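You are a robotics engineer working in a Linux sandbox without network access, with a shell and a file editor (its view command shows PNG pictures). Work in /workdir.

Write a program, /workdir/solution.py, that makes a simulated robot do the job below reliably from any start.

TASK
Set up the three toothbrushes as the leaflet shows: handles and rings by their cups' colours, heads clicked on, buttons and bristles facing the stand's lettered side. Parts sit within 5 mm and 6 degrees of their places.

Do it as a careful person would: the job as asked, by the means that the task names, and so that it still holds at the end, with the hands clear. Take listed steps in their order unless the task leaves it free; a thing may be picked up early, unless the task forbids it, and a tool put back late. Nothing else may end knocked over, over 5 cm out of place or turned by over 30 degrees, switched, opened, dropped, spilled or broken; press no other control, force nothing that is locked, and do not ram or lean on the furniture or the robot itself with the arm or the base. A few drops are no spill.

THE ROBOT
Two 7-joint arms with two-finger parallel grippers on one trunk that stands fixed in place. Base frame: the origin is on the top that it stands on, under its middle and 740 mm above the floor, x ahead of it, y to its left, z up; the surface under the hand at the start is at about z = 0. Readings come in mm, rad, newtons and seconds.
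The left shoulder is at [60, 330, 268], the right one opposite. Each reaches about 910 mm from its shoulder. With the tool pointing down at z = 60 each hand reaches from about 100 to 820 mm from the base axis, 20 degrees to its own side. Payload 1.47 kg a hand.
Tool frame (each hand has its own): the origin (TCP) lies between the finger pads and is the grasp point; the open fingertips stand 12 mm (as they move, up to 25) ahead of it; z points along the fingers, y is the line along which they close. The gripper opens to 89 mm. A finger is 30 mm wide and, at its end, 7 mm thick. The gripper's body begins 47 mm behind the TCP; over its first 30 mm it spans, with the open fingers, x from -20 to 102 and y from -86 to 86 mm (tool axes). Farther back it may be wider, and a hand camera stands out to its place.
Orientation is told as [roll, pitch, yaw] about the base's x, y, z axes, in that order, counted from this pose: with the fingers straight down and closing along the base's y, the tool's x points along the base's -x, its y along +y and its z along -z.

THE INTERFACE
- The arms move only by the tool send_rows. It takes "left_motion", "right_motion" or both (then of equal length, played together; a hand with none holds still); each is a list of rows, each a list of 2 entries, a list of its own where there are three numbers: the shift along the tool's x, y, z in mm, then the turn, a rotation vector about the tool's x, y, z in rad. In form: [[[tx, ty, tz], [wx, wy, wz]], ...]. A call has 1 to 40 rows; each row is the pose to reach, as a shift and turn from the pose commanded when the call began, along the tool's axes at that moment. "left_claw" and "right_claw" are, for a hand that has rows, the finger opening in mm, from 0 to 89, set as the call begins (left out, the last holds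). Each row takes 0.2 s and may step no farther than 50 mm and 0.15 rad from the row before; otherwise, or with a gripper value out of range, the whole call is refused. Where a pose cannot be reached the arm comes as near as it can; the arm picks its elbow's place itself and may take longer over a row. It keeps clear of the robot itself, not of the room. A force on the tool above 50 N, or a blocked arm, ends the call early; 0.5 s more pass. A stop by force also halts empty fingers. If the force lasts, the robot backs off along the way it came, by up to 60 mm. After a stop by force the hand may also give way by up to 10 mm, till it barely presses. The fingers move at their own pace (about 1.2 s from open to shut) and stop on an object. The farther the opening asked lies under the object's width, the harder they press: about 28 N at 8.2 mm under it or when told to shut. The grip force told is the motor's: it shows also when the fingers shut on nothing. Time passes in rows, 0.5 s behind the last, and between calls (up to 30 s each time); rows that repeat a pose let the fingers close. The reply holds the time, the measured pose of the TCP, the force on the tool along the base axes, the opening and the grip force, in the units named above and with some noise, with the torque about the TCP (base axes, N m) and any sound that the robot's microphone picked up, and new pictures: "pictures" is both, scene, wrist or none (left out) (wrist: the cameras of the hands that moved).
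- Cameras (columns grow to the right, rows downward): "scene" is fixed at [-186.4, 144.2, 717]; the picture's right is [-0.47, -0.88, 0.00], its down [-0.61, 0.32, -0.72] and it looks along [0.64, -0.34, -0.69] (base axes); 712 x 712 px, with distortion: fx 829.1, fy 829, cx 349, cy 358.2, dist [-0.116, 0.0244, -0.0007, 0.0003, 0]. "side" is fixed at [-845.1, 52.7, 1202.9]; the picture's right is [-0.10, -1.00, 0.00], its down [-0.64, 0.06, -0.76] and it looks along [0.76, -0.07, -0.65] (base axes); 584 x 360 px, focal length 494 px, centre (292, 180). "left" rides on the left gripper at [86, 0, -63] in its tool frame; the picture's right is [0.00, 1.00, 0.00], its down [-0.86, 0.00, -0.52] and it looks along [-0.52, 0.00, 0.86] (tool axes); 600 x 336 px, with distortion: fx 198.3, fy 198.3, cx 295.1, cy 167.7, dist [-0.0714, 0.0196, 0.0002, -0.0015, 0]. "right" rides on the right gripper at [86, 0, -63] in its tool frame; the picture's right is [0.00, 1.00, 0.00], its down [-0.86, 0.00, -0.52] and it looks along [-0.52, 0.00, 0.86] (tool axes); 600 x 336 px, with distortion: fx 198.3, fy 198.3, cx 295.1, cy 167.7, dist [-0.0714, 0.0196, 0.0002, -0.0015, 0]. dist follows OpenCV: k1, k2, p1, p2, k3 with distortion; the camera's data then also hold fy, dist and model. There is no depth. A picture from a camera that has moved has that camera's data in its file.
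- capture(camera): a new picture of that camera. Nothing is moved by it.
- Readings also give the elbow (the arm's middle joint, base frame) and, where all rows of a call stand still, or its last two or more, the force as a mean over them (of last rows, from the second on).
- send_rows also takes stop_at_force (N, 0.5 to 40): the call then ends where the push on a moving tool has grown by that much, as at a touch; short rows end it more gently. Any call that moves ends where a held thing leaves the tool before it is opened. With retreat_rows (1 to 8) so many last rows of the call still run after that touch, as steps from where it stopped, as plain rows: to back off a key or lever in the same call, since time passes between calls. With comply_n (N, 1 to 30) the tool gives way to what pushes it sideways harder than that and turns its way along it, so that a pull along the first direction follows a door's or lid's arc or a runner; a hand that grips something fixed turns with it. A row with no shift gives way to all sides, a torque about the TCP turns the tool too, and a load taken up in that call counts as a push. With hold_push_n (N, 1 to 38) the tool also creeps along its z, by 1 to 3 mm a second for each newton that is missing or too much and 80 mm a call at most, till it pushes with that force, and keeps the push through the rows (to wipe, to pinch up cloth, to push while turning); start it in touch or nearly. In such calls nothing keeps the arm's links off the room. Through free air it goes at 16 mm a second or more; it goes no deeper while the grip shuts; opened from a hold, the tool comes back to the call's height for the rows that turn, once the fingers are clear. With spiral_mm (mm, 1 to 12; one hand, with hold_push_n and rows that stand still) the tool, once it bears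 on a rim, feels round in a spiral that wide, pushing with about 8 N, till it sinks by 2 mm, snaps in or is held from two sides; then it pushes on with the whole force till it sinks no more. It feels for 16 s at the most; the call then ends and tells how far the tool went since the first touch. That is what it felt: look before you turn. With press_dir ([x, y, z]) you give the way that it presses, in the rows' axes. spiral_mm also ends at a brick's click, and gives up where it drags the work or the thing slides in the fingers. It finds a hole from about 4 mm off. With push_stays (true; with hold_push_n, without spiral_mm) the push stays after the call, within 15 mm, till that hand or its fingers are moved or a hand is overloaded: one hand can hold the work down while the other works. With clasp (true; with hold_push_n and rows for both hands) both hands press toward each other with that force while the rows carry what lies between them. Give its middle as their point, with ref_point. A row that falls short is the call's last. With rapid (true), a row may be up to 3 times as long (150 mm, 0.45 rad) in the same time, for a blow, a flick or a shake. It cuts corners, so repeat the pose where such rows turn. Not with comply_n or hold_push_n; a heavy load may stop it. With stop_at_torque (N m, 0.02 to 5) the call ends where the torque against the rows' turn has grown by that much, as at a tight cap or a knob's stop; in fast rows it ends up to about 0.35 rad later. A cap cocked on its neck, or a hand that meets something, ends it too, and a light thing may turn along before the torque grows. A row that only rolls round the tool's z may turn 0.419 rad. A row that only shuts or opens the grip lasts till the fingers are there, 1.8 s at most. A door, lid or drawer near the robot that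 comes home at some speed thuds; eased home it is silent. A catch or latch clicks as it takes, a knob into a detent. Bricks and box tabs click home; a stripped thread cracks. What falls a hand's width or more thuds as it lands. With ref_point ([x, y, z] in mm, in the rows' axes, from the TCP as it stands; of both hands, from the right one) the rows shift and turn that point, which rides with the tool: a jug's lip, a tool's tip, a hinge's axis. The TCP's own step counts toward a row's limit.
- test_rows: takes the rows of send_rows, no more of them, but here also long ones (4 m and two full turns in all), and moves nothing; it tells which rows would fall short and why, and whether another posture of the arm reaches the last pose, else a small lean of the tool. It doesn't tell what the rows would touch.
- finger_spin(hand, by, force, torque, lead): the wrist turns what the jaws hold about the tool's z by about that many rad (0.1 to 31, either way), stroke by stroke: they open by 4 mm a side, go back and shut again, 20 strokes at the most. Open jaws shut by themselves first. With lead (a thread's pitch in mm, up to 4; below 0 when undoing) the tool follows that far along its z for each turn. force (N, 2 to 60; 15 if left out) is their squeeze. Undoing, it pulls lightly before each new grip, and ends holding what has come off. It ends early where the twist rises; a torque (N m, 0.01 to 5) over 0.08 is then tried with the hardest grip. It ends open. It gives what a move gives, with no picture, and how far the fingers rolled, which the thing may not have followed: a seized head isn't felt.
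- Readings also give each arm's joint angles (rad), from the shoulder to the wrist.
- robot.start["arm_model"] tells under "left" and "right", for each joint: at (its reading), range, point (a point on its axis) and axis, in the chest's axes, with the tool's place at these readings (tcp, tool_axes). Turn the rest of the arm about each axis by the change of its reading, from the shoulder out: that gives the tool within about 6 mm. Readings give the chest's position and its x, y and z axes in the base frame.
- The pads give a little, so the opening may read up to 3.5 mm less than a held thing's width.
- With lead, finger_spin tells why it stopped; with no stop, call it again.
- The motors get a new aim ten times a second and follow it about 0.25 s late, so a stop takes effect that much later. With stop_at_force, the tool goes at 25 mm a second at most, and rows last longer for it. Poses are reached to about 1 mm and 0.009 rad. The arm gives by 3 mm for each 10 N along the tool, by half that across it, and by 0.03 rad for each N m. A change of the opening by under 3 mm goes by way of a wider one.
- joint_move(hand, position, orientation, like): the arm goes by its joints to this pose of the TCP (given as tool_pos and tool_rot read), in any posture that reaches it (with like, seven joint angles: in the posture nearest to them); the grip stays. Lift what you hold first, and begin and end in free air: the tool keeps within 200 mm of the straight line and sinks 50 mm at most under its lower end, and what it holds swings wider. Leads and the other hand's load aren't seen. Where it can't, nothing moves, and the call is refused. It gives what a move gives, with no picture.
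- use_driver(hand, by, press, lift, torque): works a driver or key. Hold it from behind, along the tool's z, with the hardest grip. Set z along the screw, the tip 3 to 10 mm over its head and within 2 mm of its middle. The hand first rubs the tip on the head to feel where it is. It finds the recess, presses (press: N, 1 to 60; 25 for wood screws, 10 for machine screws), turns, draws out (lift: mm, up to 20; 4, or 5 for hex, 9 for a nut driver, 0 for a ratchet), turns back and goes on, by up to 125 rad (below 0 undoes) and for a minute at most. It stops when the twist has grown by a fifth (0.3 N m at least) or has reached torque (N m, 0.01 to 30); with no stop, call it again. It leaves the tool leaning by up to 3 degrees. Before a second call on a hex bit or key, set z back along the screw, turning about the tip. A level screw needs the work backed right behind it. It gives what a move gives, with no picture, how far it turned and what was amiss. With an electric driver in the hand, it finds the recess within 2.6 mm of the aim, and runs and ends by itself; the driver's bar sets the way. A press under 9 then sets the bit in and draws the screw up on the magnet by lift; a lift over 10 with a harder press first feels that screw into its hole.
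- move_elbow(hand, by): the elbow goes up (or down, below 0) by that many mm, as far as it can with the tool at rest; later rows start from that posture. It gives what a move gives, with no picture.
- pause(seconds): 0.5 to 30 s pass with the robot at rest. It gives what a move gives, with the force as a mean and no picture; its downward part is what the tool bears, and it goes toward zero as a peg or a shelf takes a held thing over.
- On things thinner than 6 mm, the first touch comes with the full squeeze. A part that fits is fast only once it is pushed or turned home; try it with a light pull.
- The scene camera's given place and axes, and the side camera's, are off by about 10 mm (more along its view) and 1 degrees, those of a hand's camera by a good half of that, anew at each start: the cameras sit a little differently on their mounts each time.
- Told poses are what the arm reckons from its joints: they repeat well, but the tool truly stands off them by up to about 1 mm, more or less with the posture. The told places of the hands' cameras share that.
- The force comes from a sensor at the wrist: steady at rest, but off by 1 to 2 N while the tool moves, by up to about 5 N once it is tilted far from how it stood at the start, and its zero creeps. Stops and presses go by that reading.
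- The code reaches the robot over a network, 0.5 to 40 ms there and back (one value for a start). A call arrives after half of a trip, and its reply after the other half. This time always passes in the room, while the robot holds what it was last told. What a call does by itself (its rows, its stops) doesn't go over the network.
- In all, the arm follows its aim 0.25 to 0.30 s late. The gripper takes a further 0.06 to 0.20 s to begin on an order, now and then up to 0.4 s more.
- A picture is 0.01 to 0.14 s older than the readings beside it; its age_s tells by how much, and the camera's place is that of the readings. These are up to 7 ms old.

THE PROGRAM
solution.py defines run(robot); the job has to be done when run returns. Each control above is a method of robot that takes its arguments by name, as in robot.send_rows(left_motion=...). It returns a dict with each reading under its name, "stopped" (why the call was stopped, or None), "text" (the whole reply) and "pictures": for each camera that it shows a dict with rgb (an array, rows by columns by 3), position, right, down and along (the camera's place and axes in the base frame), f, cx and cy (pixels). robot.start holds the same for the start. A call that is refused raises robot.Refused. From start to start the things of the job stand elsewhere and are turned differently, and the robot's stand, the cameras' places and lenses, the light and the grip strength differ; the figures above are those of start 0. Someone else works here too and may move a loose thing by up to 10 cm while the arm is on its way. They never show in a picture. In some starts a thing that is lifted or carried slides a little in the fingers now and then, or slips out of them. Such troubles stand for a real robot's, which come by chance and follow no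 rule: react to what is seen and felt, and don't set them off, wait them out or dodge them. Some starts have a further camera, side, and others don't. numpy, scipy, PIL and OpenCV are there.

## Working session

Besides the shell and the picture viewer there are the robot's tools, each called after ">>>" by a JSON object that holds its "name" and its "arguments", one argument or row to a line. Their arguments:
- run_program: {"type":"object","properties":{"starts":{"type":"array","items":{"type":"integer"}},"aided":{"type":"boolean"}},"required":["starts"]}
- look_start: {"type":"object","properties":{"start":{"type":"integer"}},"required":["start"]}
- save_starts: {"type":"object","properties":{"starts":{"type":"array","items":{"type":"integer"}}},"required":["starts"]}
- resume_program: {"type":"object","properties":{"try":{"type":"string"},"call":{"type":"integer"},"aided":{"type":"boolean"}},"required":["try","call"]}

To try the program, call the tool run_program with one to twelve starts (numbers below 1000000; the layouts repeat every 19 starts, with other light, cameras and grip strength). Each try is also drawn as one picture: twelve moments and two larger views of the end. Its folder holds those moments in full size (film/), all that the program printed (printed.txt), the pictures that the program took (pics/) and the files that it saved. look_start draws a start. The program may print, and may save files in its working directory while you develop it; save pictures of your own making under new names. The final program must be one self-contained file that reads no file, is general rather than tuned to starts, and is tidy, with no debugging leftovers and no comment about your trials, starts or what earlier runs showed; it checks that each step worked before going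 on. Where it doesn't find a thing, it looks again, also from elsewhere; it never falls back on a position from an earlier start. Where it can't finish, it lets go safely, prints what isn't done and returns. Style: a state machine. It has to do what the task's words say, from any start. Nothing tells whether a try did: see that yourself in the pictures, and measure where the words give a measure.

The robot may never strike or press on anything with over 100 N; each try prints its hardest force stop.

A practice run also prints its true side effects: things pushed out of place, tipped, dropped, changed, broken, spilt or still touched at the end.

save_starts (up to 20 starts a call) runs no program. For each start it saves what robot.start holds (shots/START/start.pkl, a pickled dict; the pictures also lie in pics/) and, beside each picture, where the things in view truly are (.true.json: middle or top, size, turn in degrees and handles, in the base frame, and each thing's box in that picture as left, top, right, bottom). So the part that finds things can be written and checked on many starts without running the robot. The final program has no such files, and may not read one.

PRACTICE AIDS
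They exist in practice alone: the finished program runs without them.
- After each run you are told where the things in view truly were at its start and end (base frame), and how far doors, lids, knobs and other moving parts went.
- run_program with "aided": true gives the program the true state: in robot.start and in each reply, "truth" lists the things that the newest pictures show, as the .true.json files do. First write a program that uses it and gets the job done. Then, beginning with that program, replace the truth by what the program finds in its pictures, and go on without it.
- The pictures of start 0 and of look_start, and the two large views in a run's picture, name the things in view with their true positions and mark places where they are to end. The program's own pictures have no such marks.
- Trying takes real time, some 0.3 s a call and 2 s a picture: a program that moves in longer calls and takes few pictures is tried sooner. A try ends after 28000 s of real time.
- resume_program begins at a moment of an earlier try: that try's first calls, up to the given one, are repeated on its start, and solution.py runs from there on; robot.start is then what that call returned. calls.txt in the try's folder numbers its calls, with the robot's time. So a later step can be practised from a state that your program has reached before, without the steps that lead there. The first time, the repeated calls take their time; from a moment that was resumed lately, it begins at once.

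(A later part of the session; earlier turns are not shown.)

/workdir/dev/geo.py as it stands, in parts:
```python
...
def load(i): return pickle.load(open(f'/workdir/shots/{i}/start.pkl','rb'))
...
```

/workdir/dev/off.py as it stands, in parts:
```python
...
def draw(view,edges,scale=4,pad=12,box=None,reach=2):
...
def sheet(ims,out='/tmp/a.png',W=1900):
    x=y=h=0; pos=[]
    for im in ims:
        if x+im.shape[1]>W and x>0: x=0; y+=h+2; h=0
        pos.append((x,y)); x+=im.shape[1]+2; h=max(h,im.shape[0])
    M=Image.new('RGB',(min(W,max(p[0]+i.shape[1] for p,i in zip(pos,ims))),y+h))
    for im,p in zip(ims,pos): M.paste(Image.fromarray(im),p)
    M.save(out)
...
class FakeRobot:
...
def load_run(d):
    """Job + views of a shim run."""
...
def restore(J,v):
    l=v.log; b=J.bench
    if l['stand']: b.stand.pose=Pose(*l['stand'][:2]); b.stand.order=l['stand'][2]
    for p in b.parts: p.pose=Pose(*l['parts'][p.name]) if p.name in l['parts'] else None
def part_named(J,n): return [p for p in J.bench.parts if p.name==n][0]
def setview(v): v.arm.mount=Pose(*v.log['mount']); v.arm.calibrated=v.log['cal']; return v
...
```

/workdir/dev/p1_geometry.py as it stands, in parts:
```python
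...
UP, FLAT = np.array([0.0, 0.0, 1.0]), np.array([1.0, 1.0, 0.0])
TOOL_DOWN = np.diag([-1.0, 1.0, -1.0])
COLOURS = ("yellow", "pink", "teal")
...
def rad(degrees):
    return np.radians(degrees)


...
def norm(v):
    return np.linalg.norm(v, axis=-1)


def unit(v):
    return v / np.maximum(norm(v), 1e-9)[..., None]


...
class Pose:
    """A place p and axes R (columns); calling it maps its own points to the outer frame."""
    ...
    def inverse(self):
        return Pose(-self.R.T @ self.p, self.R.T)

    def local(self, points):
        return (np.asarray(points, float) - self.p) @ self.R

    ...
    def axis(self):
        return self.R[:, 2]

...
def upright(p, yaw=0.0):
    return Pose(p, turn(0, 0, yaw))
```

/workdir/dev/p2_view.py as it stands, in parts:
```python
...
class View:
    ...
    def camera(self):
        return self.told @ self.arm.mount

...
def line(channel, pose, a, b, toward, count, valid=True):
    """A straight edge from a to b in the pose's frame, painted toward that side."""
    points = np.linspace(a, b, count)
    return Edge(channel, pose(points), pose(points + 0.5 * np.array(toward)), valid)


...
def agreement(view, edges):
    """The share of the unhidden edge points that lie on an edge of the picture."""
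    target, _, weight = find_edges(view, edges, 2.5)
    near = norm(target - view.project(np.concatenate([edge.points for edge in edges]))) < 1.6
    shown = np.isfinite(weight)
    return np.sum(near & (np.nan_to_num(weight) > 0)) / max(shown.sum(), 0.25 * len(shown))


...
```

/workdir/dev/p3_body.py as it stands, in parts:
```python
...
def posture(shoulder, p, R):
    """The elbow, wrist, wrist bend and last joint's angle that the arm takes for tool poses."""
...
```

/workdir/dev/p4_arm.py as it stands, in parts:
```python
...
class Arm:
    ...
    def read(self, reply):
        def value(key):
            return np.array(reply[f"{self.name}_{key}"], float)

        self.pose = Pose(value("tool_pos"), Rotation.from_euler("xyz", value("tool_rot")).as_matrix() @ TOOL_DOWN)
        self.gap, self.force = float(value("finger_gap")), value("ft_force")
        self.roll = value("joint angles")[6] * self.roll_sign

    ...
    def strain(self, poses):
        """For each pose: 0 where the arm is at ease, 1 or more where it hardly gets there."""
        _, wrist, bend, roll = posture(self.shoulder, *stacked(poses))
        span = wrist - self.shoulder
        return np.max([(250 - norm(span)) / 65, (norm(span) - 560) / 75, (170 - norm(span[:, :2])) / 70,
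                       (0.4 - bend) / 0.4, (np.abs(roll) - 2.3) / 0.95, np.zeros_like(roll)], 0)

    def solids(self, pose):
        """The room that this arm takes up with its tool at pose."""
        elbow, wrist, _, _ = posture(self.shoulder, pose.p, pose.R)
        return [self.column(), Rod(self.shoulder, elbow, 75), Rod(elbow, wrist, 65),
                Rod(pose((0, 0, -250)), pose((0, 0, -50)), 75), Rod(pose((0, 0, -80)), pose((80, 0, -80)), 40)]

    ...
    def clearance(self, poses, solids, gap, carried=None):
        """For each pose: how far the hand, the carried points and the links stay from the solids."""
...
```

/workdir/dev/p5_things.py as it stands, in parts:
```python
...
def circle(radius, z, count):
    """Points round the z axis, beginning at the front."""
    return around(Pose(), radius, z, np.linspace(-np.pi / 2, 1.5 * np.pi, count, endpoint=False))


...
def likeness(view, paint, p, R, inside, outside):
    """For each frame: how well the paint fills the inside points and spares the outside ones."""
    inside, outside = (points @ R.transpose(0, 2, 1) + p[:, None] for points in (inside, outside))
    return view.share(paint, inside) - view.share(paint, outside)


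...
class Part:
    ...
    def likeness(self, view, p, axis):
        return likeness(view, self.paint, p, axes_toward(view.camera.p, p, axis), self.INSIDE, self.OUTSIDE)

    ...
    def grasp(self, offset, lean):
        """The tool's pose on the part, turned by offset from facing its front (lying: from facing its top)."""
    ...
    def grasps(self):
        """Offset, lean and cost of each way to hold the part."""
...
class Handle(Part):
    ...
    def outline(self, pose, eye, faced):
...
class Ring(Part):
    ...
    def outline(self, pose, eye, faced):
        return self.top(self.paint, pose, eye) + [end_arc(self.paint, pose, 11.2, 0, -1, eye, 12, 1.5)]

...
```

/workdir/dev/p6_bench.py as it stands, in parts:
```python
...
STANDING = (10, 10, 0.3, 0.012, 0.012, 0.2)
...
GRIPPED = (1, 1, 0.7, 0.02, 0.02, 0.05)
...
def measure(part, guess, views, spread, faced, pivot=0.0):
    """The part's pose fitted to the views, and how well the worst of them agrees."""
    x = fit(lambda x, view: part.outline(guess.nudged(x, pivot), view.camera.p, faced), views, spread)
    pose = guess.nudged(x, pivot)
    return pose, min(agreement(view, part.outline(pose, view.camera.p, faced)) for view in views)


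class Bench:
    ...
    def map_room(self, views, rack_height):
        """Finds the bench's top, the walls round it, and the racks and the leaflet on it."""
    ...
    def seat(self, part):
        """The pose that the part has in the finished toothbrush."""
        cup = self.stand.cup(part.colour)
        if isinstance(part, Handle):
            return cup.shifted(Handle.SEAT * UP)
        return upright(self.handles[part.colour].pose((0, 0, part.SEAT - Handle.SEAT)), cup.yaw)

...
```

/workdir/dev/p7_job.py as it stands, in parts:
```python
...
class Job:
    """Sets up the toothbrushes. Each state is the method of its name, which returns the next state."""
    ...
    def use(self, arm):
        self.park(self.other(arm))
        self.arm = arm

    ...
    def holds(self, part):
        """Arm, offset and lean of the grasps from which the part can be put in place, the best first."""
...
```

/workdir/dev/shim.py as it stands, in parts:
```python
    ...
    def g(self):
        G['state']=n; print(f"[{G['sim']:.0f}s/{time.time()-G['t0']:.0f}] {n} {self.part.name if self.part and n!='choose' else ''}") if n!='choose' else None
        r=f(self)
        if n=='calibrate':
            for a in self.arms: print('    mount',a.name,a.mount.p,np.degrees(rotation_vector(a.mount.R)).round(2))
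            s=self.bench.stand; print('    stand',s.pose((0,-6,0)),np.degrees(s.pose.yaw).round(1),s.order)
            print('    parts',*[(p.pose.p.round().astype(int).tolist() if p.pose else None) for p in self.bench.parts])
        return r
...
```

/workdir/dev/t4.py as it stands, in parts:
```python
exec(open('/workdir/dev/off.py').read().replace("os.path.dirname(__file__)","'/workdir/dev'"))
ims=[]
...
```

```bash
cd /workdir; cat dev/off.py dev/shim.py dev/p1_geometry.py dev/ed.py; ls dev
```

```text
import sys, json, glob, pickle, os
from PIL import Image
_here=os.path.dirname(__file__)
for _f in sorted(glob.glob(_here+'/p[0-9]_*.py')): exec(open(_f).read(),globals())
if 'finger_boxes' not in globals(): exec(open(_here+'/tmp_fing.py').read(),globals())
NOM=Pose([86,0,-63.2],np.column_stack([[0,1,0],[-.8559,0,-.5171],[-.5171,0,.8559]]))
class FakeArm:
    def __init__(s,name='x'): s.mount=Pose(); s.calibrated=False; s.balance=np.ones(3); s.name=name
def rawview(path,arm,gap):
    c=json.load(open(path+'.json')); c['rgb']=cv2.imread(path+'.png')[:,:,::-1].copy()
    arm.pose=Pose(c['position'],np.column_stack([c[k] for k in ('right','down','along')]))@NOM.inverse(); arm.gap=gap
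    v=View(c,arm); v.path=path; return v
def draw(view,edges,scale=4,pad=12,box=None,reach=2):
    px=view.project(np.concatenate([e.points for e in edges])) if edges else np.zeros((0,2))
    if box is None:
        ok=(px>0).all(1)&(px<np.array([600,336])).all(1); q=px[ok] if ok.any() else np.array([[300,168.]])
        lo=np.maximum(q.min(0)-pad,0).astype(int); hi=np.minimum(q.max(0)+pad,np.array([600,336])).astype(int)
    else: lo=np.array(box[:2]); hi=np.array(box[2:])
    im=cv2.resize(np.clip(view.rgb[lo[1]:hi[1],lo[0]:hi[0]],0,255).astype(np.uint8),None,fx=scale,fy=scale,interpolation=cv2.INTER_CUBIC)
    if edges:
        t,n,w=find_edges(view,edges,reach)
        for p,q,ww in zip(px,t,w):
            good=ww>0 and norm(p-q)<.9
            cv2.circle(im,tuple(np.round(((p-lo+.5)*scale-.5)*4).astype(int)),5,(0,255,0) if good else ((0,0,255) if np.isnan(ww) else (255,0,0)),-1,cv2.LINE_AA,2)
    return im
def sheet(ims,out='/tmp/a.png',W=1900):
    x=y=h=0; pos=[]
    for im in ims:
        if x+im.shape[1]>W and x>0: x=0; y+=h+2; h=0
        pos.append((x,y)); x+=im.shape[1]+2; h=max(h,im.shape[0])
    M=Image.new('RGB',(min(W,max(p[0]+i.shape[1] for p,i in zip(pos,ims))),y+h))
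    for im,p in zip(ims,pos): M.paste(Image.fromarray(im),p)
    M.save(out)
np.set_printoptions(precision=2,suppress=True,linewidth=170)

def survey_views(d):
    arms={n:FakeArm(n) for n in ('left','right')}
    P=[f[:-4] for f in sorted(glob.glob(d+'/pics/*.png')) if '000_' not in f]
    return [rawview(p,arms[p.split('_')[-1]],88.8) for p in P]
def truth(i):
    T={}
    for f in glob.glob(f'/workdir/shots/{i%19}/pics/*.true.json'):
        for t in json.load(open(f))['things']: T[(t['name'],tuple(t['centre']))]=t
    return list(T.values())

class FakeRobot:
    class Refused(Exception): pass
    def __init__(s,i): s.start=pickle.load(open(f'/workdir/shots/{i%19}/start.pkl','rb'))
    def test_rows(s,**k): return {'text':'every row is in reach'}
def load_run(d):
    """Job + views of a shim run."""
    i=int(d.rstrip('/').split('start')[-1]); J=Job(FakeRobot(i)); L=pickle.load(open(d+'/log.pkl','rb'))
    P=[f[:-4] for f in sorted(glob.glob(d+'/pics/*.png')) if not os.path.basename(f).startswith('000_')]
    arms={a.name:a for a in J.arms}; V=[]
    for p,l in zip(P,L):
        a=arms[l['arm']]; c=json.load(open(p+'.json')); c['rgb']=cv2.imread(p+'.png')[:,:,::-1].copy()
        a.pose=a.command=Pose(*l['tool']); a.gap=l['gap']; a.mount=Pose(*l['mount']); a.calibrated=l['cal']
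        v=View(c,a); v.log=l; v.path=p; v.k=len(V); V.append(v)
    return J,V
def restore(J,v):
    l=v.log; b=J.bench
    if l['stand']: b.stand.pose=Pose(*l['stand'][:2]); b.stand.order=l['stand'][2]
    for p in b.parts: p.pose=Pose(*l['parts'][p.name]) if p.name in l['parts'] else None
def part_named(J,n): return [p for p in J.bench.parts if p.name==n][0]
def setview(v): v.arm.mount=Pose(*v.log['mount']); v.arm.calibrated=v.log['cal']; return v
def table(i):
    T={t['name']:np.array(t['centre'],float)*(1,1,0) for t in truth(i)}
    return upright(T['pink toothbrush handle'],bearing(T['teal toothbrush handle']-T['yellow toothbrush handle'])-np.pi/2)
def startview(i,k):
    c=pickle.load(open(f'/workdir/shots/{i}/start.pkl','rb'))['pictures'][k]; a=FakeArm(); a.pose=Pose(); a.gap=0; return View(c,a)
# ---- development instrumentation (never in the final file) ----
import pickle, time, copy
np.set_printoptions(precision=1,suppress=True,linewidth=200)
LOG=[]; ELB=[]; G={'truth':None,'t0':time.time(),'n':0,'sim':0}
_send=Arm.send
def send(self,poses,gap=None,pressing=False,**o):
    rb=self.robot
    if not hasattr(rb,'_sr'):
        rb._sr=rb.send_rows
        def sr(**k):
            r=rb._sr(**k); G['sim']=r['time']; G['rep']=r
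            if r.get('truth') and r.get('pictures'): G['truth']=r['truth']
            for n in ('left','right'):
                if n+'_motion' in k: ELB.append((n,r[n+'_tool_pos'],r[n+'_tool_rot'],r[n+'_elbow'],r[n+'_joint angles'],r['time']))
            x=[l[:120] for l in r['text'].split('\n') if l.startswith('heard') or 'out of reach' in l or ('stopped' in l and 'as was asked' not in l)]
            if x: print('      !',r['time'],*x)
            return r
        rb.send_rows=sr
    return _send(self,poses,gap,pressing,**o)
Arm.send=send
_look=Arm.look
def look(self):
    v=_look(self); J=G['job']; b=J.bench; G['n']+=1; v.k=len(LOG)
    LOG.append(dict(arm=self.name,tool=(v.tool.p,v.tool.R),gap=v.gap,mount=(self.mount.p,self.mount.R),cal=self.calibrated,truth=G['truth'],time=G['sim'],
        part=J.part.name if J.part else None,state=G.get('state'),grip=(self.grip.p,self.grip.R) if self.load else None,
        parts={p.name:(p.pose.p,p.pose.R) for p in b.parts if p.pose},stand=(b.stand.pose.p,b.stand.pose.R,b.stand.order) if b.stand.pose else None))
    return v
Arm.look=look
def terr(part,pose):
    if not G['truth'] or pose is None: return ''
    kind=type(part).__name__.lower()
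    c=pose((0,-1.45 if kind=='head' else 0,part.height/2))
    T=[t for t in G['truth'] if kind in t['name'] and (kind=='head' or part.colour in t['name'])]
    if not T: return '(not in truth)'
    t=min(T,key=lambda t:norm(c-t['centre']))
    return f"err {c-t['centre']}"+(f" yaw {np.degrees(wrap(pose.yaw-rad(t['yaw']))):.1f}" if kind!='ring' else '')+f" tilt {np.degrees(pose.tilt):.1f}/{t['tilt']}"
_measure=measure
def measure(part,guess,views,spread,faced,pivot=0.0):
    p,a=_measure(part,guess,views,spread,faced,pivot)
    nm=[k for k,v in globals().items() if v is spread][0]
    if G.get('state')!='calibrate' and nm!='SLID': print(f"    #{views[-1].k} {part.name[:16]} {nm}{'+' if faced else ''} a={a:.2f} d={p.p-guess.p} {terr(part,p)}")
    return p,a
def wrapstate(n):
    f=getattr(Job,n)
    def g(self):
        G['state']=n; print(f"[{G['sim']:.0f}s/{time.time()-G['t0']:.0f}] {n} {self.part.name if self.part and n!='choose' else ''}") if n!='choose' else None
        r=f(self)
        if n=='calibrate':
            for a in self.arms: print('    mount',a.name,a.mount.p,np.degrees(rotation_vector(a.mount.R)).round(2))
            s=self.bench.stand; print('    stand',s.pose((0,-6,0)),np.degrees(s.pose.yaw).round(1),s.order)
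            print('    parts',*[(p.pose.p.round().astype(int).tolist() if p.pose else None) for p in self.bench.parts])
        return r
    setattr(Job,n,g)
for _s in State:
    if _s is not State.END: wrapstate(_s.name.lower())
_ho=Job.hover_over
def ho(self,part):
    r=_ho(self,part); print('    hover',self.arm.name,np.degrees(r),'roll',round(self.arm.roll,2),'unreachable',G.pop('un',0)); return r
Job.hover_over=ho
_cg=Job.check_grip
def cg(self,view):
    g=self.arm.grip; _cg(self,view); n=self.arm.grip
    print('    grip',n.p-g.p,np.degrees(rotation_vector(g.R.T@n.R)),terr(self.part,view.tool@n))
Job.check_grip=cg
_cs=Bench.check_seat
def cs(self,part,view):
    r=_cs(self,part,view); h=self.handles[part.colour]
    print('    seated',r,view.arm.name,'askew',[round(float(np.degrees(self.askew(p))),1) for p in (h,part) if p.pose and p.MARK is not None],part.faced); return r
Bench.check_seat=cs
_ph=Job.push_home
def ph(self,goal):
    r=_ph(self,goal); print('    push',r,self.arm.pose.p-goal.p,'F',self.arm.force,'gap',self.arm.gap); return r
Job.push_home=ph
_re=Arm.reaches
def re_(self,poses):
    r=_re(self,poses)
    if not r: G['un']=G.get('un',0)+1
    return r
Arm.reaches=re_
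def run(robot):
    J=G['job']=Job(robot)
    try: J.run()
    finally:
        pickle.dump(LOG,open('log.pkl','wb')); pickle.dump(ELB,open('elb.pkl','wb')); print('.'*1600); print('pictures',G['n'],'troubles',J.troubles,'done',sum(p.done for p in J.bench.parts))
import itertools
from enum import Enum, auto

import cv2
import numpy as np
from scipy.spatial.transform import Rotation

UP, FLAT = np.array([0.0, 0.0, 1.0]), np.array([1.0, 1.0, 0.0])
TOOL_DOWN = np.diag([-1.0, 1.0, -1.0])
COLOURS = ("yellow", "pink", "teal")


# ----------------------------------------------------------------------------
# Geometry (mm and rad, base frame unless said otherwise)
# ----------------------------------------------------------------------------

def rad(degrees):
    return np.radians(degrees)


def wrap(angle):
    return (angle + np.pi) % (2 * np.pi) - np.pi


def norm(v):
    return np.linalg.norm(v, axis=-1)


def unit(v):
    return v / np.maximum(norm(v), 1e-9)[..., None]


def bearing(v):
    return np.arctan2(v[..., 1], v[..., 0])


def level(angle):
    """The level unit vector with this bearing."""
    return np.stack([np.cos(angle), np.sin(angle), np.zeros_like(angle, float)], -1)


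def turn(x, y, z):
    """The matrix of a rotation vector."""
    return cv2.Rodrigues(np.array([x, y, z], float))[0]


def aim(heading, lean=0.0):
    """Tool axes with the camera looking along heading and the fingers tipped that way by lean."""
    return turn(0, 0, heading) @ turn(0, -lean, 0) @ TOOL_DOWN


def lattice(*axes):
    """Every combination of the given coordinates, one to a row."""
    return np.stack(np.meshgrid(*axes, indexing="ij"), -1).reshape(-1, len(axes)).astype(float)


class Pose:
    """A place p and axes R (columns); calling it maps its own points to the outer frame."""

    def __init__(self, p=(0, 0, 0), R=None):
        self.p = np.array(p, float)
        self.R = np.eye(3) if R is None else R

    def __call__(self, points):
        return np.asarray(points, float) @ self.R.T + self.p

    def __matmul__(self, other):
        return Pose(self(other.p), self.R @ other.R)

    def inverse(self):
        return Pose(-self.R.T @ self.p, self.R.T)

    def local(self, points):
        return (np.asarray(points, float) - self.p) @ self.R

    def shifted(self, by):
        return Pose(self.p + by, self.R)

    def nudged(self, step, pivot=0.0):
        """Shifted and turned along its own axes, about a point on its z."""
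        R = turn(*step[3:6])
        return self @ Pose(step[:3] + pivot * (UP - R[:, 2]), R)

    def spun(self, angle):
        return Pose(self.p, self.R @ turn(0, 0, angle))

    @property
    def axis(self):
        return self.R[:, 2]

    @property
    def tilt(self):
        return np.arccos(np.clip(self.R[2, 2], -1, 1))

    @property
    def yaw(self):
        return bearing(self.R[:, 0])


def upright(p, yaw=0.0):
    return Pose(p, turn(0, 0, yaw))
def edit(p,pairs):
    s=open('/workdir/dev/'+p).read()
    for a,b in pairs:
        assert a in s,(p,a)
        s=s.replace(a,b)
    open('/workdir/dev/'+p,'w').write(s)
def between(p,a,b):
    s=open('/workdir/dev/'+p).read(); i=s.index(a); return s[i:s.index(b,i)] if b else s[i:]
build.py
ed.py
geo.py
lay.py
lib0.py
m1.py
m2.py
m3.py
m4.py
m5.py
m6.py
m7.py
mont.py
off.py
p1_geometry.py
p2_view.py
p3_body.py
p4_arm.py
p5_things.py
p6_bench.py
p7_job.py
shim.py
sum.sh
t1.py
t2.py
t3.py
t4.py
t5.py
t6.py
t7.py
x1.py
x2.py
x3.py
```

```bash
cd /workdir; cat > dev/t8.py <<'E'
exec(open('/workdir/dev/off.py').read().replace("os.path.dirname(__file__)","'/workdir/dev'"))
ims=[]
for d,ks,col in (('runs/019_start5',(44,49,56),'pink'),('runs/019_start3',(44,53),None)):
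    J,V=load_run(d)
    for k in ks:
        v=setview(V[k]); restore(J,v); c=[c for c in COLOURS if c in v.log['part']][0]; h=J.bench.handles[c]; h.ringed=True
        for p in J.bench.handles.values(): p.at_seat=True
        e=h.outline(h.pose,v.camera.p,True)
        es=J.bench.stand.outline(J.bench.stand.pose,v.camera.p,COLOURS)
        print(k,agreement(v,e),agreement(v,es))
        ims.append(draw(v,e+es,scale=3,box=(190,90,400,300)))
sheet(ims)
E
python3 dev/t8.py
```

```text
44 0.36363636363636365 0.9285714285714286
49 0.2777777777777778 0.9047619047619048
56 0.47058823529411764 0.9285714285714286
44 0.8108108108108109 0.38095238095238093
53 0.5757575757575758 1.0
```

View /tmp/a.png

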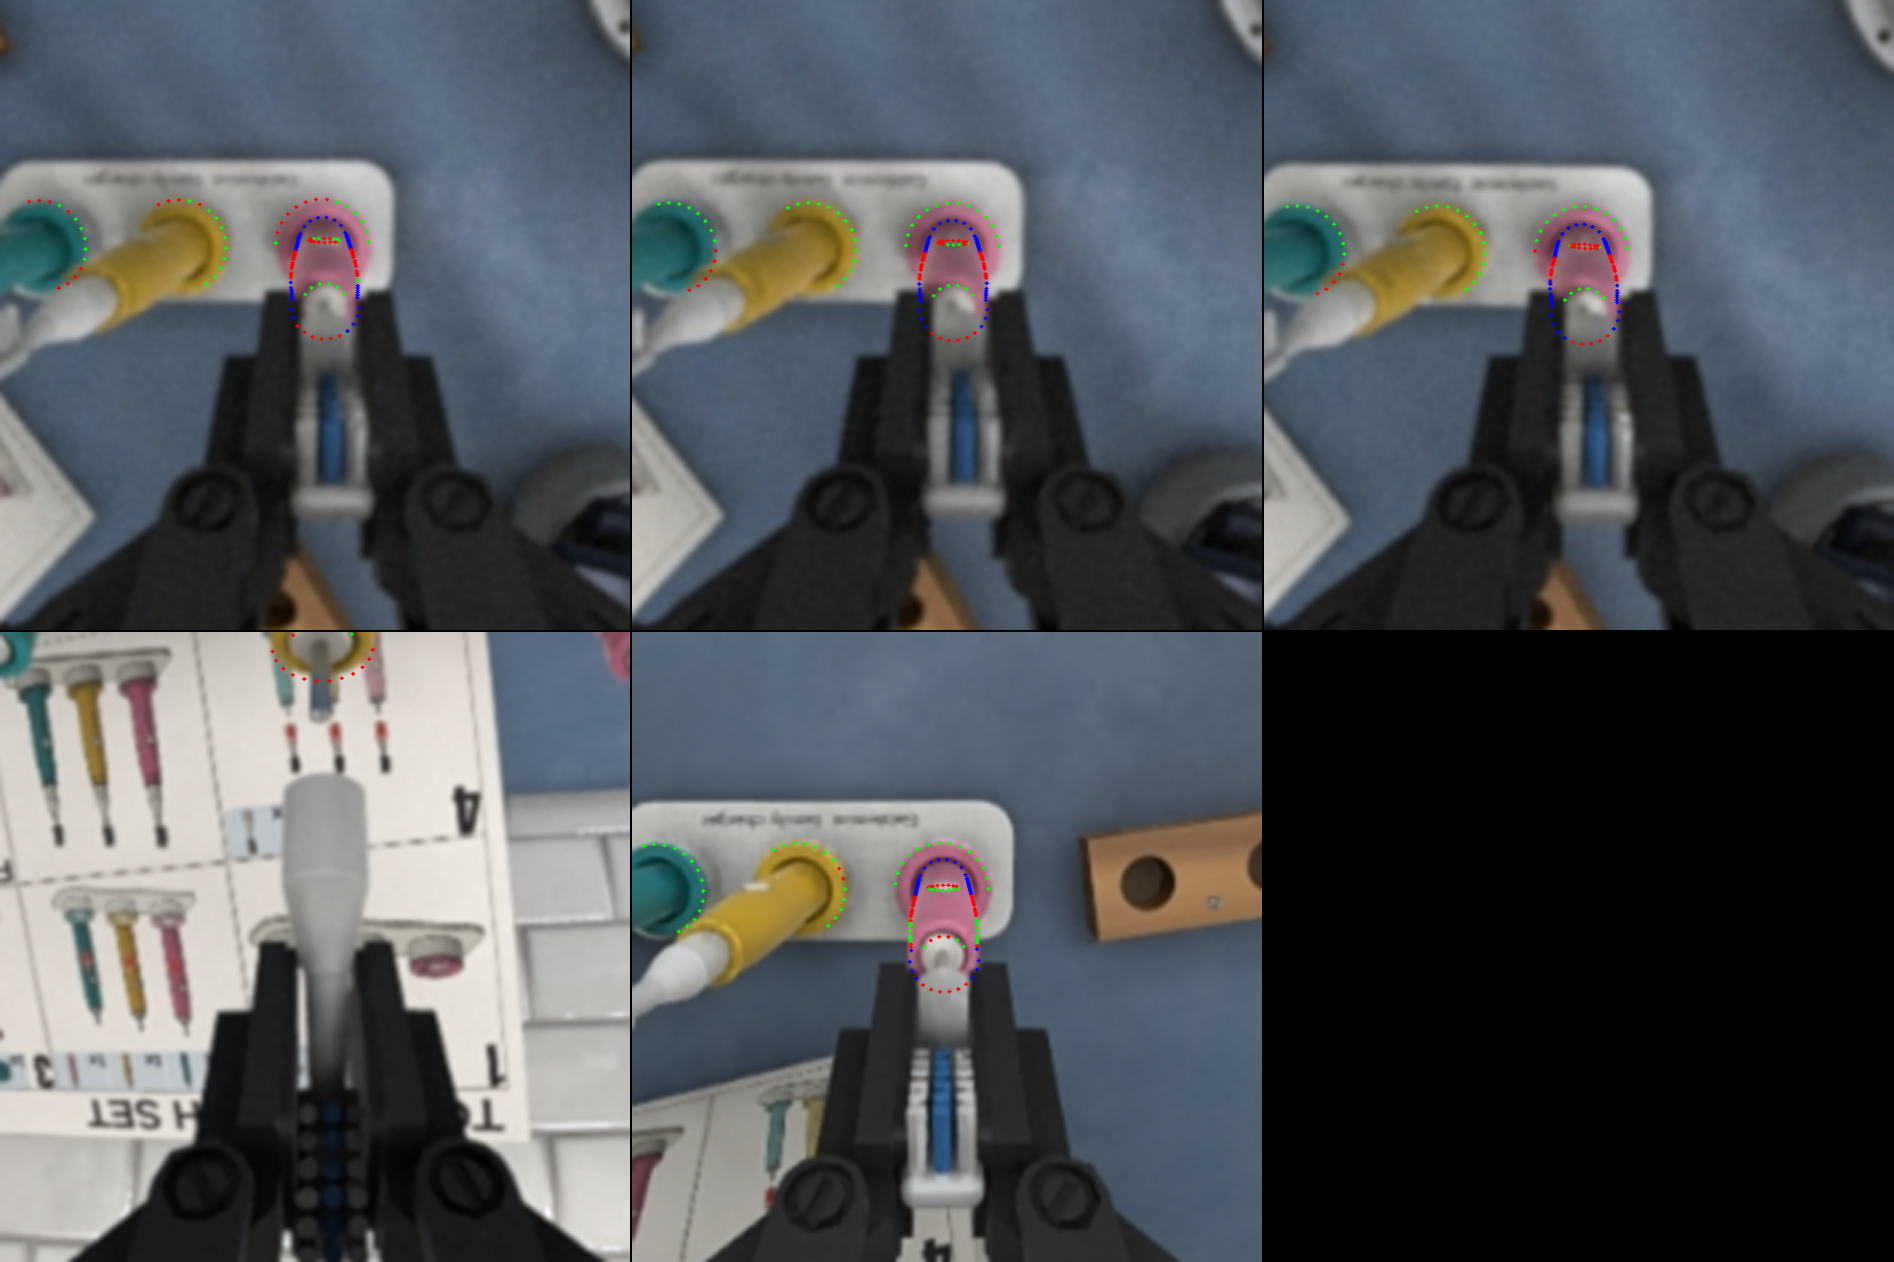

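```bash
cd /workdir; grep -v '^\.\.\.\.' runs/019_start4/printed.txt | cut -c1-150 | sed -n '/#28/,/#48/p'; echo; grep -v '^\.\.\.\.' runs/019_start3/printed.txt | cut -c1-150 | grep -B8 -A8 'push False'
```

```text
[282s/388] locate yellow ring
[282s/388] pick yellow ring
    hover left [80.  0.] roll 0.1 unreachable 0
    #32 yellow ring STANDING a=1.00 d=[-0.9 -1.6 -0. ] err [-0.2  1.2  0.1] tilt 0.2/0
[296s/404] place yellow ring
    #33 yellow ring GRIPPED a=0.83 d=[-1.1 -0.  -0.6] err [-0.3  0.1 -0.3] tilt 0.3/0
    grip [-1.6  0.5  3.2] [0.2 1.5 0. ] err [ 2.4  0.4 -2.8] tilt 1.7/0
    #33 yellow handle IN_CUP+ a=0.90 d=[-0.1  0.1  0. ] err [-0.   1.3  0.1] yaw 0.7 tilt 0.2/0
    push False [0.4 0.1 5.3] F [-0.1 -0.4  0.3] gap 22.4
    #34 yellow ring GRIPPED a=1.00 d=[ 0.   0.1 -0.2] err [ 2.6  0.2 -3.3] tilt 0.1/1
    grip [-0.   0.1  0.2] [-0.   0.1 -0. ] err [ 2.6  0.2 -3.3] tilt 0.1/1
    #34 yellow handle IN_CUP+ a=0.88 d=[-0.  0.  0.] err [-0.   1.1  0.1] yaw 0.4 tilt 0.2/0
    push True [ 1.1  0.6 -3.4] F [-0.1 -0.3  1. ] gap 22.4
[318s/428] inspect yellow ring
    #35 yellow handle IN_CUP+ a=0.72 d=[-0.  0.  0.] err [0.8 1.3 0.2] yaw 1.2 tilt 0.4/0
    seated True left askew [0.5] False
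[320s/431] locate pink ring
```

```bash
cd /workdir; cat dev/t7.py
```

```text
exec(open('/workdir/dev/off.py').read().replace("os.path.dirname(__file__)","'/workdir/dev'"))
J,V=load_run('runs/017_start1'); b=J.bench; b.map_room([v for v in V if v.log['state'] in ('survey','calibrate')],24); restore(J,V[-1])
for c in COLOURS: b.handles[c].ringed=True
p=b.parts[6]; J.part=p; print(p.pose.p,np.degrees(p.pose.yaw))
for arm in J.arms:
    G=p.grasps(); poses=[p.grasp(o,l) for o,l,_ in G]; S=J.solids(arm,[p],parked=True)
    print(arm.name,arm.strain(poses)); print(arm.clearance(poses,S,p.OPENING).round())
    print([ (k,type(s).__name__,arm.clearance(poses[:1],[s],p.OPENING).round()) for k,s in enumerate(S) if arm.clearance(poses[:1],[s],p.OPENING)<20])
    S=J.solids(arm,[p,b.handles[p.colour]],parked=True); T=[b.seat(p)@(g.inverse()@p.pose).inverse() for g in poses]
    print(' place',arm.strain(T)); print(arm.clearance(T,S,p.OPENING).round())
    print([ (k,type(s).__name__,arm.clearance(T[:1],[s],p.OPENING).round()) for k,s in enumerate(S) if arm.clearance(T[:1],[s],p.OPENING)<20])
print(J.holds(p))
```

```bash
cd /workdir; grep -v '^\.\.\.\.' runs/019_start4/printed.txt | cut -c1-150 | sed -n '/thud/,/#49/p'
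cat > dev/t7.py <<'E'
exec(open('/workdir/dev/off.py').read().replace("os.path.dirname(__file__)","'/workdir/dev'"))
J,V=load_run(sys.argv[1]); b=J.bench; b.map_room([v for v in V if v.log['state'] in ('survey','calibrate')],24); restore(J,V[int(sys.argv[2])])
for c in COLOURS: b.handles[c].ringed=True
p=part_named(J,V[int(sys.argv[2])].log['part']); J.part=p
if len(sys.argv)>3: p.pose=upright(p.pose.p,rad(float(sys.argv[3])))
print(p.pose.p,np.degrees(p.pose.yaw))
for arm in J.arms:
    G=p.grasps(); poses=[p.grasp(o,l) for o,l,_ in G]; S=J.solids(arm,[p],parked=True)
    print(arm.name,arm.shoulder,arm.strain(poses)); print(arm.clearance(poses,S,p.OPENING).round())
    print([ (k,type(s).__name__,arm.clearance(poses[:1],[s],p.OPENING).round()) for k,s in enumerate(S) if arm.clearance(poses[:1],[s],p.OPENING)<20])
    S=J.solids(arm,[p,b.handles[p.colour]],parked=True); T=[b.seat(p)@(g.inverse()@p.pose).inverse() for g in poses]
    print(' place',arm.strain(T)); print(arm.clearance(T,S,p.OPENING).round())
    print([ (k,type(s).__name__,arm.clearance(T[:1],[s],p.OPENING).round()) for k,s in enumerate(S) if arm.clearance(T[:1],[s],p.OPENING)<20])
print([(a.name,np.degrees(o).round(),np.degrees(l).round()) for a,o,l in J.holds(p)])
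E
python3 dev/t7.py runs/019_start5 -1 -11
```

```text
      ! 232.9 heard: thud stopped in row 14 (left hand): the held thing left the tool; the commanded pose is now the measured one
place (yellow ring): stopped in row 14 (left hand): the held thing left the tool; the commanded pose is now the measured one
[233s/347] recover yellow ring
[240s/354] search yellow ring
    #30 yellow ring STANDING a=0.93 d=[-2.4  0.4  0. ] err [-0.8 -0.4  0. ] tilt 0.0/180
[255s/367] locate yellow ring
[255s/367] pick yellow ring
    hover left [200.  24.] roll -0.23 unreachable 0
    #31 yellow ring STANDING a=1.00 d=[-0.3 -0.6 -0. ] err [-1.1 -1.1 -0. ] tilt 0.1/180
[271s/382] place yellow ring
    #32 yellow ring GRIPPED a=0.71 d=[-0.2 -0.7  0.3] err [ 0.1 -1.4  0.2] tilt 0.5/180
    grip [-0.6 -0.5 -0. ] [0.1 0.3 0. ] err [ 0.1 -1.4  0.2] tilt 0.5/180
    #32 yellow handle IN_CUP+ a=1.00 d=[-0.2 -0.   0.1] err [ 0.8 -0.1  0.1] yaw -0.3 tilt 0.3/0
    push True [ 0.9  0.  -0.2] F [ 0.2 -0.3  0.8] gap 22.4
[285s/402] inspect yellow ring
    #33 yellow handle IN_CUP+ a=0.81 d=[-0.   0.1  0. ] err [ 1.  -0.9  0.2] yaw -0.2 tilt 0.7/0
    seated True left askew [-1.6] False
[288s/406] locate pink ring
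[288s/406] pick pink ring
    hover left [100.  24.] roll 0.41 unreachable 0
    #34 pink ring STANDING a=0.93 d=[2.3 0.4 0. ] err [-0.3  1.6  0.1] tilt 0.1/0
    #34 pink ring STANDING a=0.93 d=[-0.3  3.2  0. ] err [-0.4  1.7  0. ] tilt 0.0/0
    #34 pink ring LYING a=0.63 d=[ 0.2  3.  -4.5] err [ 0.6  2.9 -6. ] tilt 85.3/0
[299s/418] locate pink ring
    #35 pink ring LYING a=0.40 d=[ 0.8 -1.4  1.6] err [ 1.1  1.5 -4.2] tilt 82.0/0
    #35 pink ring STANDING a=1.00 d=[-2.5  0.3 -0. ] err [-0.7  0.3 -0. ] tilt 0.1/0
[304s/423] pick pink ring
    hover left [300.  24.] roll 0.38 unreachable 0
    #36 pink ring STANDING a=0.97 d=[0.2 0.9 0. ] err [-0.5  1.2  0. ] tilt 0.1/0
    #36 pink ring STANDING a=0.97 d=[-0.2  3.1  0. ] err [-0.5  1.2  0. ] tilt 0.0/0
    #36 pink ring LYING a=0.67 d=[-0.1  5.3 -6.6] err [-0.9  4.5 -8. ] tilt 82.6/0
[308s/429] locate pink ring
    #37 pink ring LYING a=0.20 d=[-2.1  0.6 -0.9] err [-2.8  5.1 -8.8] tilt 81.5/0
    #37 pink ring STANDING a=1.00 d=[-2.4 -0.4 -0. ] err [-0.7  0.2 -0. ] tilt 0.1/0
[312s/434] pick pink ring
    hover left [300.  24.] roll 0.3 unreachable 0
    #38 pink ring STANDING a=0.97 d=[0.1 1.  0. ] err [-0.6  1.2 -0. ] tilt 0.2/0
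[325s/447] place pink ring
    #39 pink ring GRIPPED a=0.65 d=[-0.3 -0.2 -0.1] err [ 0.4 -0.8 -0.1] tilt 0.4/0
    grip [ 0.1 -0.4  0.1] [-0.4  0.3  0. ] err [ 0.4 -0.8 -0.1] tilt 0.4/0
    #39 pink handle IN_CUP+ a=0.97 d=[-0.1  0.   0.1] err [ 0.6 -1.   0.1] yaw -0.9 tilt 0.4/0
    push True [ 0.3 -0.2 -0.1] F [-0.1  0.1  0.5] gap 22.4
[343s/464] inspect pink ring
    #40 pink handle IN_CUP+ a=0.75 d=[0.1 0.1 0. ] err [ 0.3 -1.1  0.2] yaw -1.4 tilt 0.6/0
    seated True left askew [-1.5] False
[346s/467] locate teal ring
[346s/467] pick teal ring
    hover right [160.  24.] roll 0.96 unreachable 6
    #41 teal ring STANDING a=1.00 d=[-0.5  0.2 -0.1] err [-1.1 -0.  -0.1] tilt 0.2/0
[368s/492] place teal ring
    #42 teal ring GRIPPED a=0.52 d=[-0.3  0.3 -0.5] err [ 0.8 -0.1 -0.6] tilt 0.5/0
    grip [-0.4 -0.4  1.3] [ 3.6 -1.8 -0. ] err [ 2.  -1.2 -1.1] tilt 3.9/0
    #42 teal handle IN_CUP+ a=0.97 d=[ 0.1 -0.  -0.1] err [-1.   0.2 -0.1] yaw 0.9 tilt 0.0/0
    push False [ 0.6 -0.2  7. ] F [ 0.3 -0.4  0.6] gap 22.4
    #43 teal ring GRIPPED a=0.78 d=[ 0.5 -0.3  0.5] err [ 2.8 -1.4 -0.8] tilt 0.5/9
    grip [-0.7 -0.1 -0.2] [-0.5  0.3  0. ] err [ 2.8 -1.4 -0.8] tilt 0.5/9
    #43 teal handle IN_CUP+ a=0.97 d=[ 0.2  0.1 -0.1] err [-0.8  0.3 -0.2] yaw 1.3 tilt 0.2/0
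    push False [0.3 0.7 6.8] F [ 0.1 -0.1  1.1] gap 22.4
    #44 teal ring GRIPPED a=0.75 d=[-0.  -0.1 -0.1] err [ 2.8 -1.6 -1. ] tilt 0.6/9
    grip [ 0.  -0.1  0.1] [-0.3  0.3 -0. ] err [ 2.8 -1.6 -1. ] tilt 0.6/9
    #44 teal handle IN_CUP+ a=0.97 d=[ 0.1  0.  -0.1] err [-0.9  0.4 -0.2] yaw 1.4 tilt 0.1/0
    push False [0.3 0.3 7.3] F [-0.3 -0.5  1.2] gap 22.4
    #45 teal ring GRIPPED a=0.75 d=[ 0.2 -0.2  0.1] err [ 3.3 -1.8 -0.6] tilt 0.5/9
    grip [-1.3 -0.1  1.1] [-2.6  1.4 -0. ] err [ 4.4 -2.2 -1.2] tilt 3.0/9
    #45 teal handle IN_CUP+ a=0.97 d=[ 0.1 -0.  -0. ] err [-0.5  0.2 -0.3] yaw 1.7 tilt 0.2/0
    push False [ 0.2 -0.1  9.6] F [-0.1 -0.6  0.8] gap 22.4
place (teal ring): it doesn't go into its place
[405s/545] recover teal ring
[405s/549] place teal ring
    #46 teal ring GRIPPED a=0.78 d=[-0.6  2.2 -2.2] err [ 0.8 -1.9 -1. ] tilt 1.0/7
    grip [3.  0.1 1. ] [ 1.  -0.5 -0. ] err [ 0.8 -1.9 -1. ] tilt 1.0/7
    push True [-0.   0.1  0. ] F [ 0.5 -0.1  0.3] gap 22.4
[426s/572] locate teal ring
[426s/572] pick teal ring
    hover right [0. 0.] roll 1.3 unreachable 0
    #47 teal ring STANDING a=0.93 d=[-2.1  3.2 -0. ] err [-1.1  0.2 -0. ] tilt 0.1/0
[442s/587] place teal ring
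    #48 teal ring GRIPPED a=0.95 d=[-1.  -0.2 -0.3] err [-0.6 -1.1 -0.3] tilt 0.5/0
    grip [ 0.4 -1.   0.3] [-0.2 -0.5 -0. ] err [-0.6 -1.1 -0.3] tilt 0.5/0
    #48 teal handle IN_CUP+ a=0.94 d=[-0.2 -0.  -0. ] err [-0.2 -0.8 -0.3] yaw 0.3 tilt 0.3/0
    push True [-0.   0.2 -0.2] F [ 0.3 -0.4  0.9] gap 22.4
[460s/611] inspect teal ring
    #49 teal handle IN_CUP+ a=0.71 d=[-0.1  0.   0. ] err [-0.  -2.1 -0.3] yaw 0.2 tilt 0.5/0
[ 537.91 -261.28   12.02] -11.0
left [ 60.2 330.  268. ] [1.68 1.25 2.15 0.89 2.63 0.65 3.11 1.68 2.15 1.25 2.63 0.89 3.11 0.65]
[ -1.  -1.  -5.  -1. -13.  -1. -22.  -1.  -5.  -1. -13.  -1. -22.  -1.]
[(21, 'Head', array([8.])), (22, 'Head', array([-1.]))]
 place [0.   0.   0.   0.   0.   0.7  0.35 0.86 0.87 0.86 0.87 0.84 0.87 0.77]
[ 18.  17.  17.  16.  14.  17.  17.   3. -21.  17. -46.  16. -67.  17.]
[(20, 'Head', array([18.]))]
right [  60.2 -330.   268. ] [0.   0.   0.   0.05 0.   0.17 0.   0.   0.   0.   0.   0.   0.   0.  ]
[-1. -1. -1. -1. -1. -1. -1. -1. -1. -1. -1. -1. -1. -1.]
[(22, 'Head', array([-1.]))]
 place [0.   0.12 0.2  0.26 0.54 0.36 0.8  0.   0.2  0.   0.54 0.   0.8  0.  ]
[18. 17. 17. 16. 14. 17. 17. 18. 17. 17. 14. 16. 17. 17.]
[(20, 'Head', array([18.]))]
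[]
```

```bash
cd /workdir; cat > dev/t8.py <<'E'
exec(open('/workdir/dev/off.py').read().replace("os.path.dirname(__file__)","'/workdir/dev'"))
ims=[]
for d in ('runs/019_start3','runs/019_start4','runs/019_start5','runs/019_start2'):
    J,V=load_run(d)
    for v in V:
        l=v.log
        if l['grip'] and 'ring' in l['part']:
            setview(v); restore(J,v); p=part_named(J,l['part']); held=v.tool@Pose(*l['grip'])
            pose,a=measure(p,held,[v],GRIPPED,False,held.local(v.tool.p)[2])
            im=draw(v,p.outline(pose,v.camera.p,False),scale=4,pad=14)
            cv2.putText(im,f"{d[-1]}#{v.k} {a:.2f}",(2,14),0,.5,(255,255,255),1); ims.append(im)
        elif d[-1]=='4' and v.k in (34,36):
            setview(v); restore(J,v); p=part_named(J,l['part']); pose,a=measure(p,p.pose,[v],STANDING,False)
            print(p.likeness(v,pose.p[None],pose.axis[None]))
            ims.append(draw(v,p.outline(pose,v.camera.p,False),scale=4,pad=25))
sheet(ims,W=1800)
E
python3 dev/t8.py
```

```text
[0.13]
[0.27]
```

View /tmp/a.png

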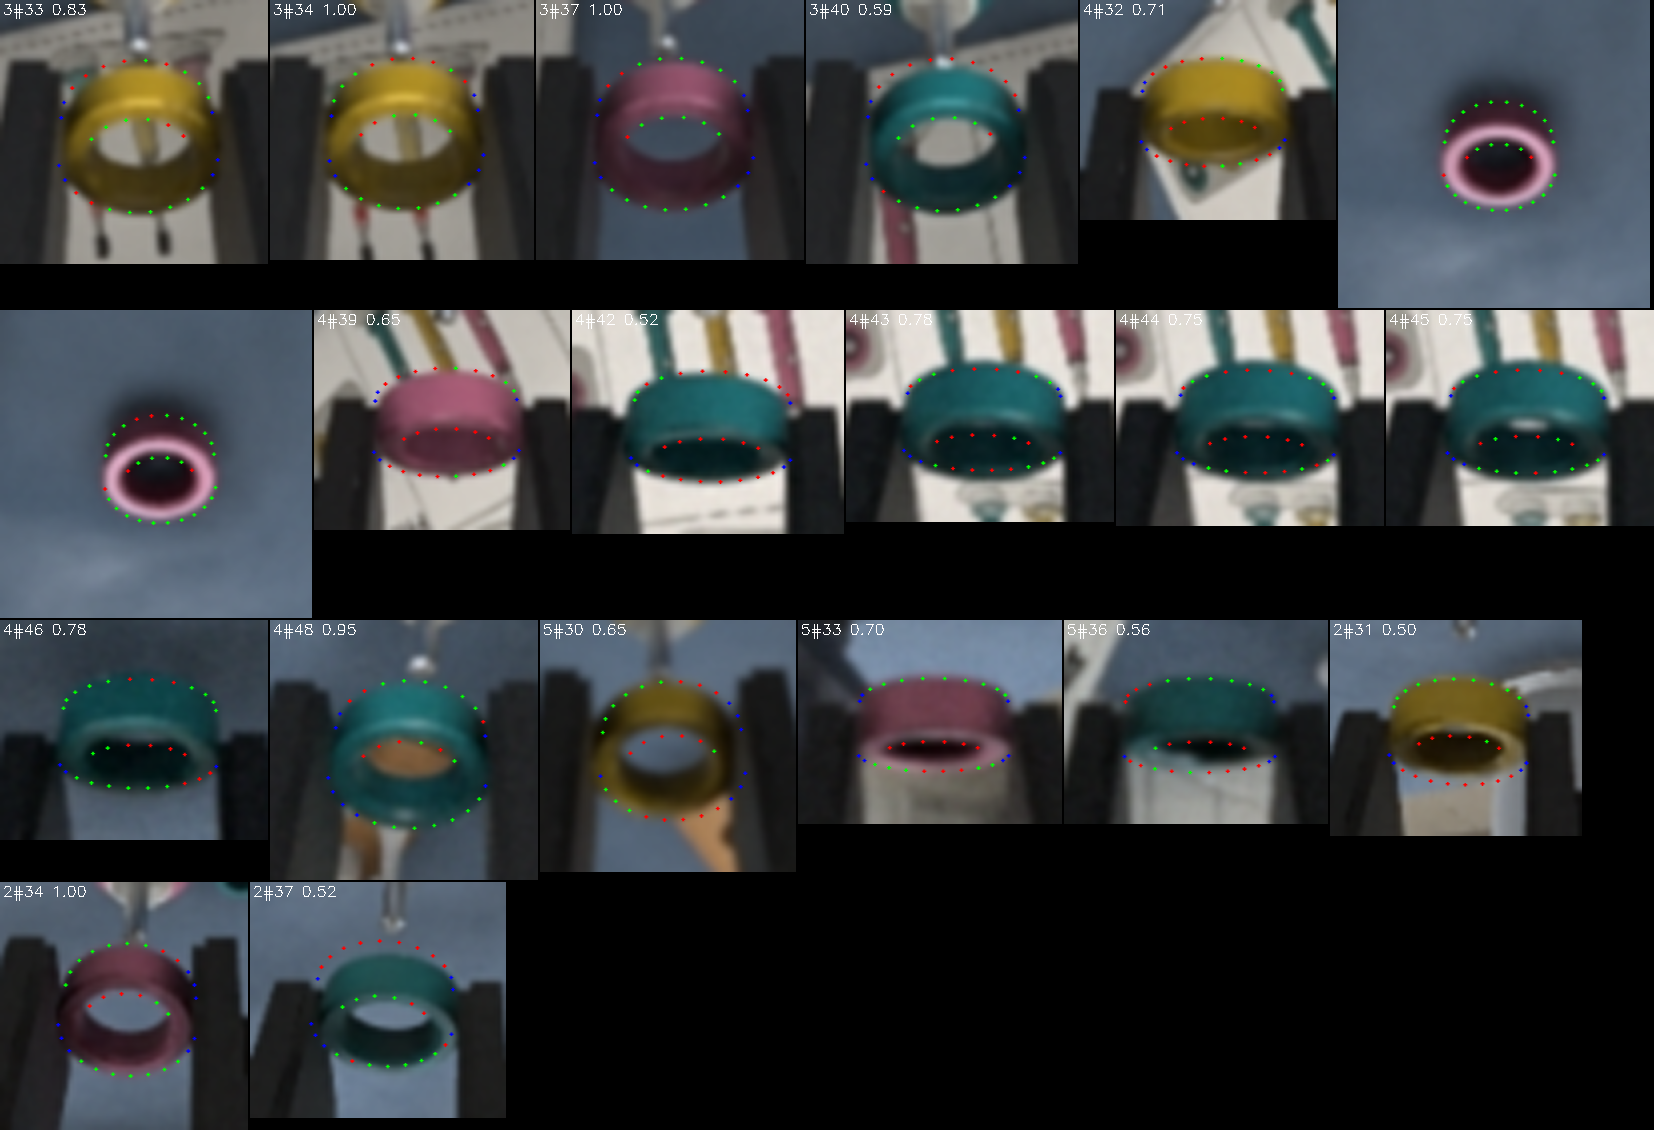

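```bash
cd /workdir; cat > dev/t9.py <<'E'
exec(open('/workdir/dev/off.py').read().replace("os.path.dirname(__file__)","'/workdir/dev'"))
import matplotlib; matplotlib.use('Agg'); import matplotlib.pyplot as plt
rows=[]
for d in sys.argv[1:]:
    i=int(d.split('start')[-1]); J=Job(FakeRobot(i)); A={a.name:a for a in J.arms}
    for n,p,r,el,ja,t in pickle.load(open(d+'/elb.pkl','rb')):
        a=A[n]; R=Rotation.from_euler('xyz',r).as_matrix()@TOOL_DOWN; p=np.array(p)
        e,w,b,roll=posture(a.shoulder,p,R)
        al=unit(w-a.shoulder); ac=unit(np.cross(UP,al)); up=np.cross(al,ac); q=np.array(el)-a.shoulder
        sw=np.arctan2(q@ac,q@up)
        rows.append((i,n=='left',t,roll,ja[6]*a.roll_sign,np.degrees(sw),norm(e-el),e[2]-el[2],b,norm(w-a.shoulder),el[2]))
X=np.array(rows); print(len(X),np.percentile(X[:,6],[50,90,95,99,100]))
f,ax=plt.subplots(2,2,figsize=(14,9))
ax[0,0].scatter(X[:,3],X[:,5],c=X[:,1],s=6,cmap='coolwarm'); ax[0,0].set_title('swivel vs model roll')
ax[0,1].scatter(X[:,8],X[:,5],c=X[:,1],s=6,cmap='coolwarm'); ax[0,1].set_title('swivel vs bend')
ax[1,0].scatter(X[:,3],X[:,6],c=X[:,1],s=6,cmap='coolwarm'); ax[1,0].set_title('err vs roll')
ax[1,1].scatter(X[:,9],X[:,5],c=X[:,1],s=6,cmap='coolwarm'); ax[1,1].set_title('swivel vs span')
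plt.savefig('/tmp/a.png',dpi=80)
E
python3 dev/t9.py runs/019_start{2,3,4,5}
```

```text
Traceback (most recent call last):
  File "/workdir/dev/t9.py", line 2, in <module>
    import matplotlib; matplotlib.use('Agg'); import matplotlib.pyplot as plt
    ^^^^^^^^^^^^^^^^^
ModuleNotFoundError: No module named 'matplotlib'
```

```bash
cd /workdir; cat >> dev/off.py <<'E'
def scatter(x,y,c,title,W=620,H=400):
    im=np.full((H,W,3),255,np.uint8); x0,x1,y0,y1=x.min(),x.max(),y.min(),y.max()
    X=lambda v:int(45+(v-x0)/(x1-x0+1e-9)*(W-60)); Y=lambda v:int(H-25-(v-y0)/(y1-y0+1e-9)*(H-50))
    for v in np.linspace(x0,x1,7): cv2.line(im,(X(v),20),(X(v),H-25),(225,225,225)); cv2.putText(im,f"{v:.3g}",(X(v)-15,H-8),0,.4,(0,0,0))
    for v in np.linspace(y0,y1,7): cv2.line(im,(45,Y(v)),(W-15,Y(v)),(225,225,225)); cv2.putText(im,f"{v:.3g}",(2,Y(v)+4),0,.4,(0,0,0))
    for a,b,k in zip(x,y,c): cv2.circle(im,(X(a),Y(b)),2,(220,0,0) if k else (0,0,220),-1)
    cv2.putText(im,title,(200,14),0,.5,(0,0,0)); return im
E
sed -i '/matplotlib/d; /^f,ax/,$d' dev/t9.py; cat >> dev/t9.py <<'E'
sheet([scatter(X[:,3],X[:,5],X[:,1],'swivel vs model roll'),scatter(X[:,8],X[:,5],X[:,1],'swivel vs bend'),scatter(X[:,3],X[:,6],X[:,1],'err vs roll'),scatter(X[:,9],X[:,5],X[:,1],'swivel vs span')],W=1300)
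E
python3 dev/t9.py runs/019_start{2,3,4,5}
```

```text
1029 [ 49.41 257.86 305.72 377.72 419.21]
```

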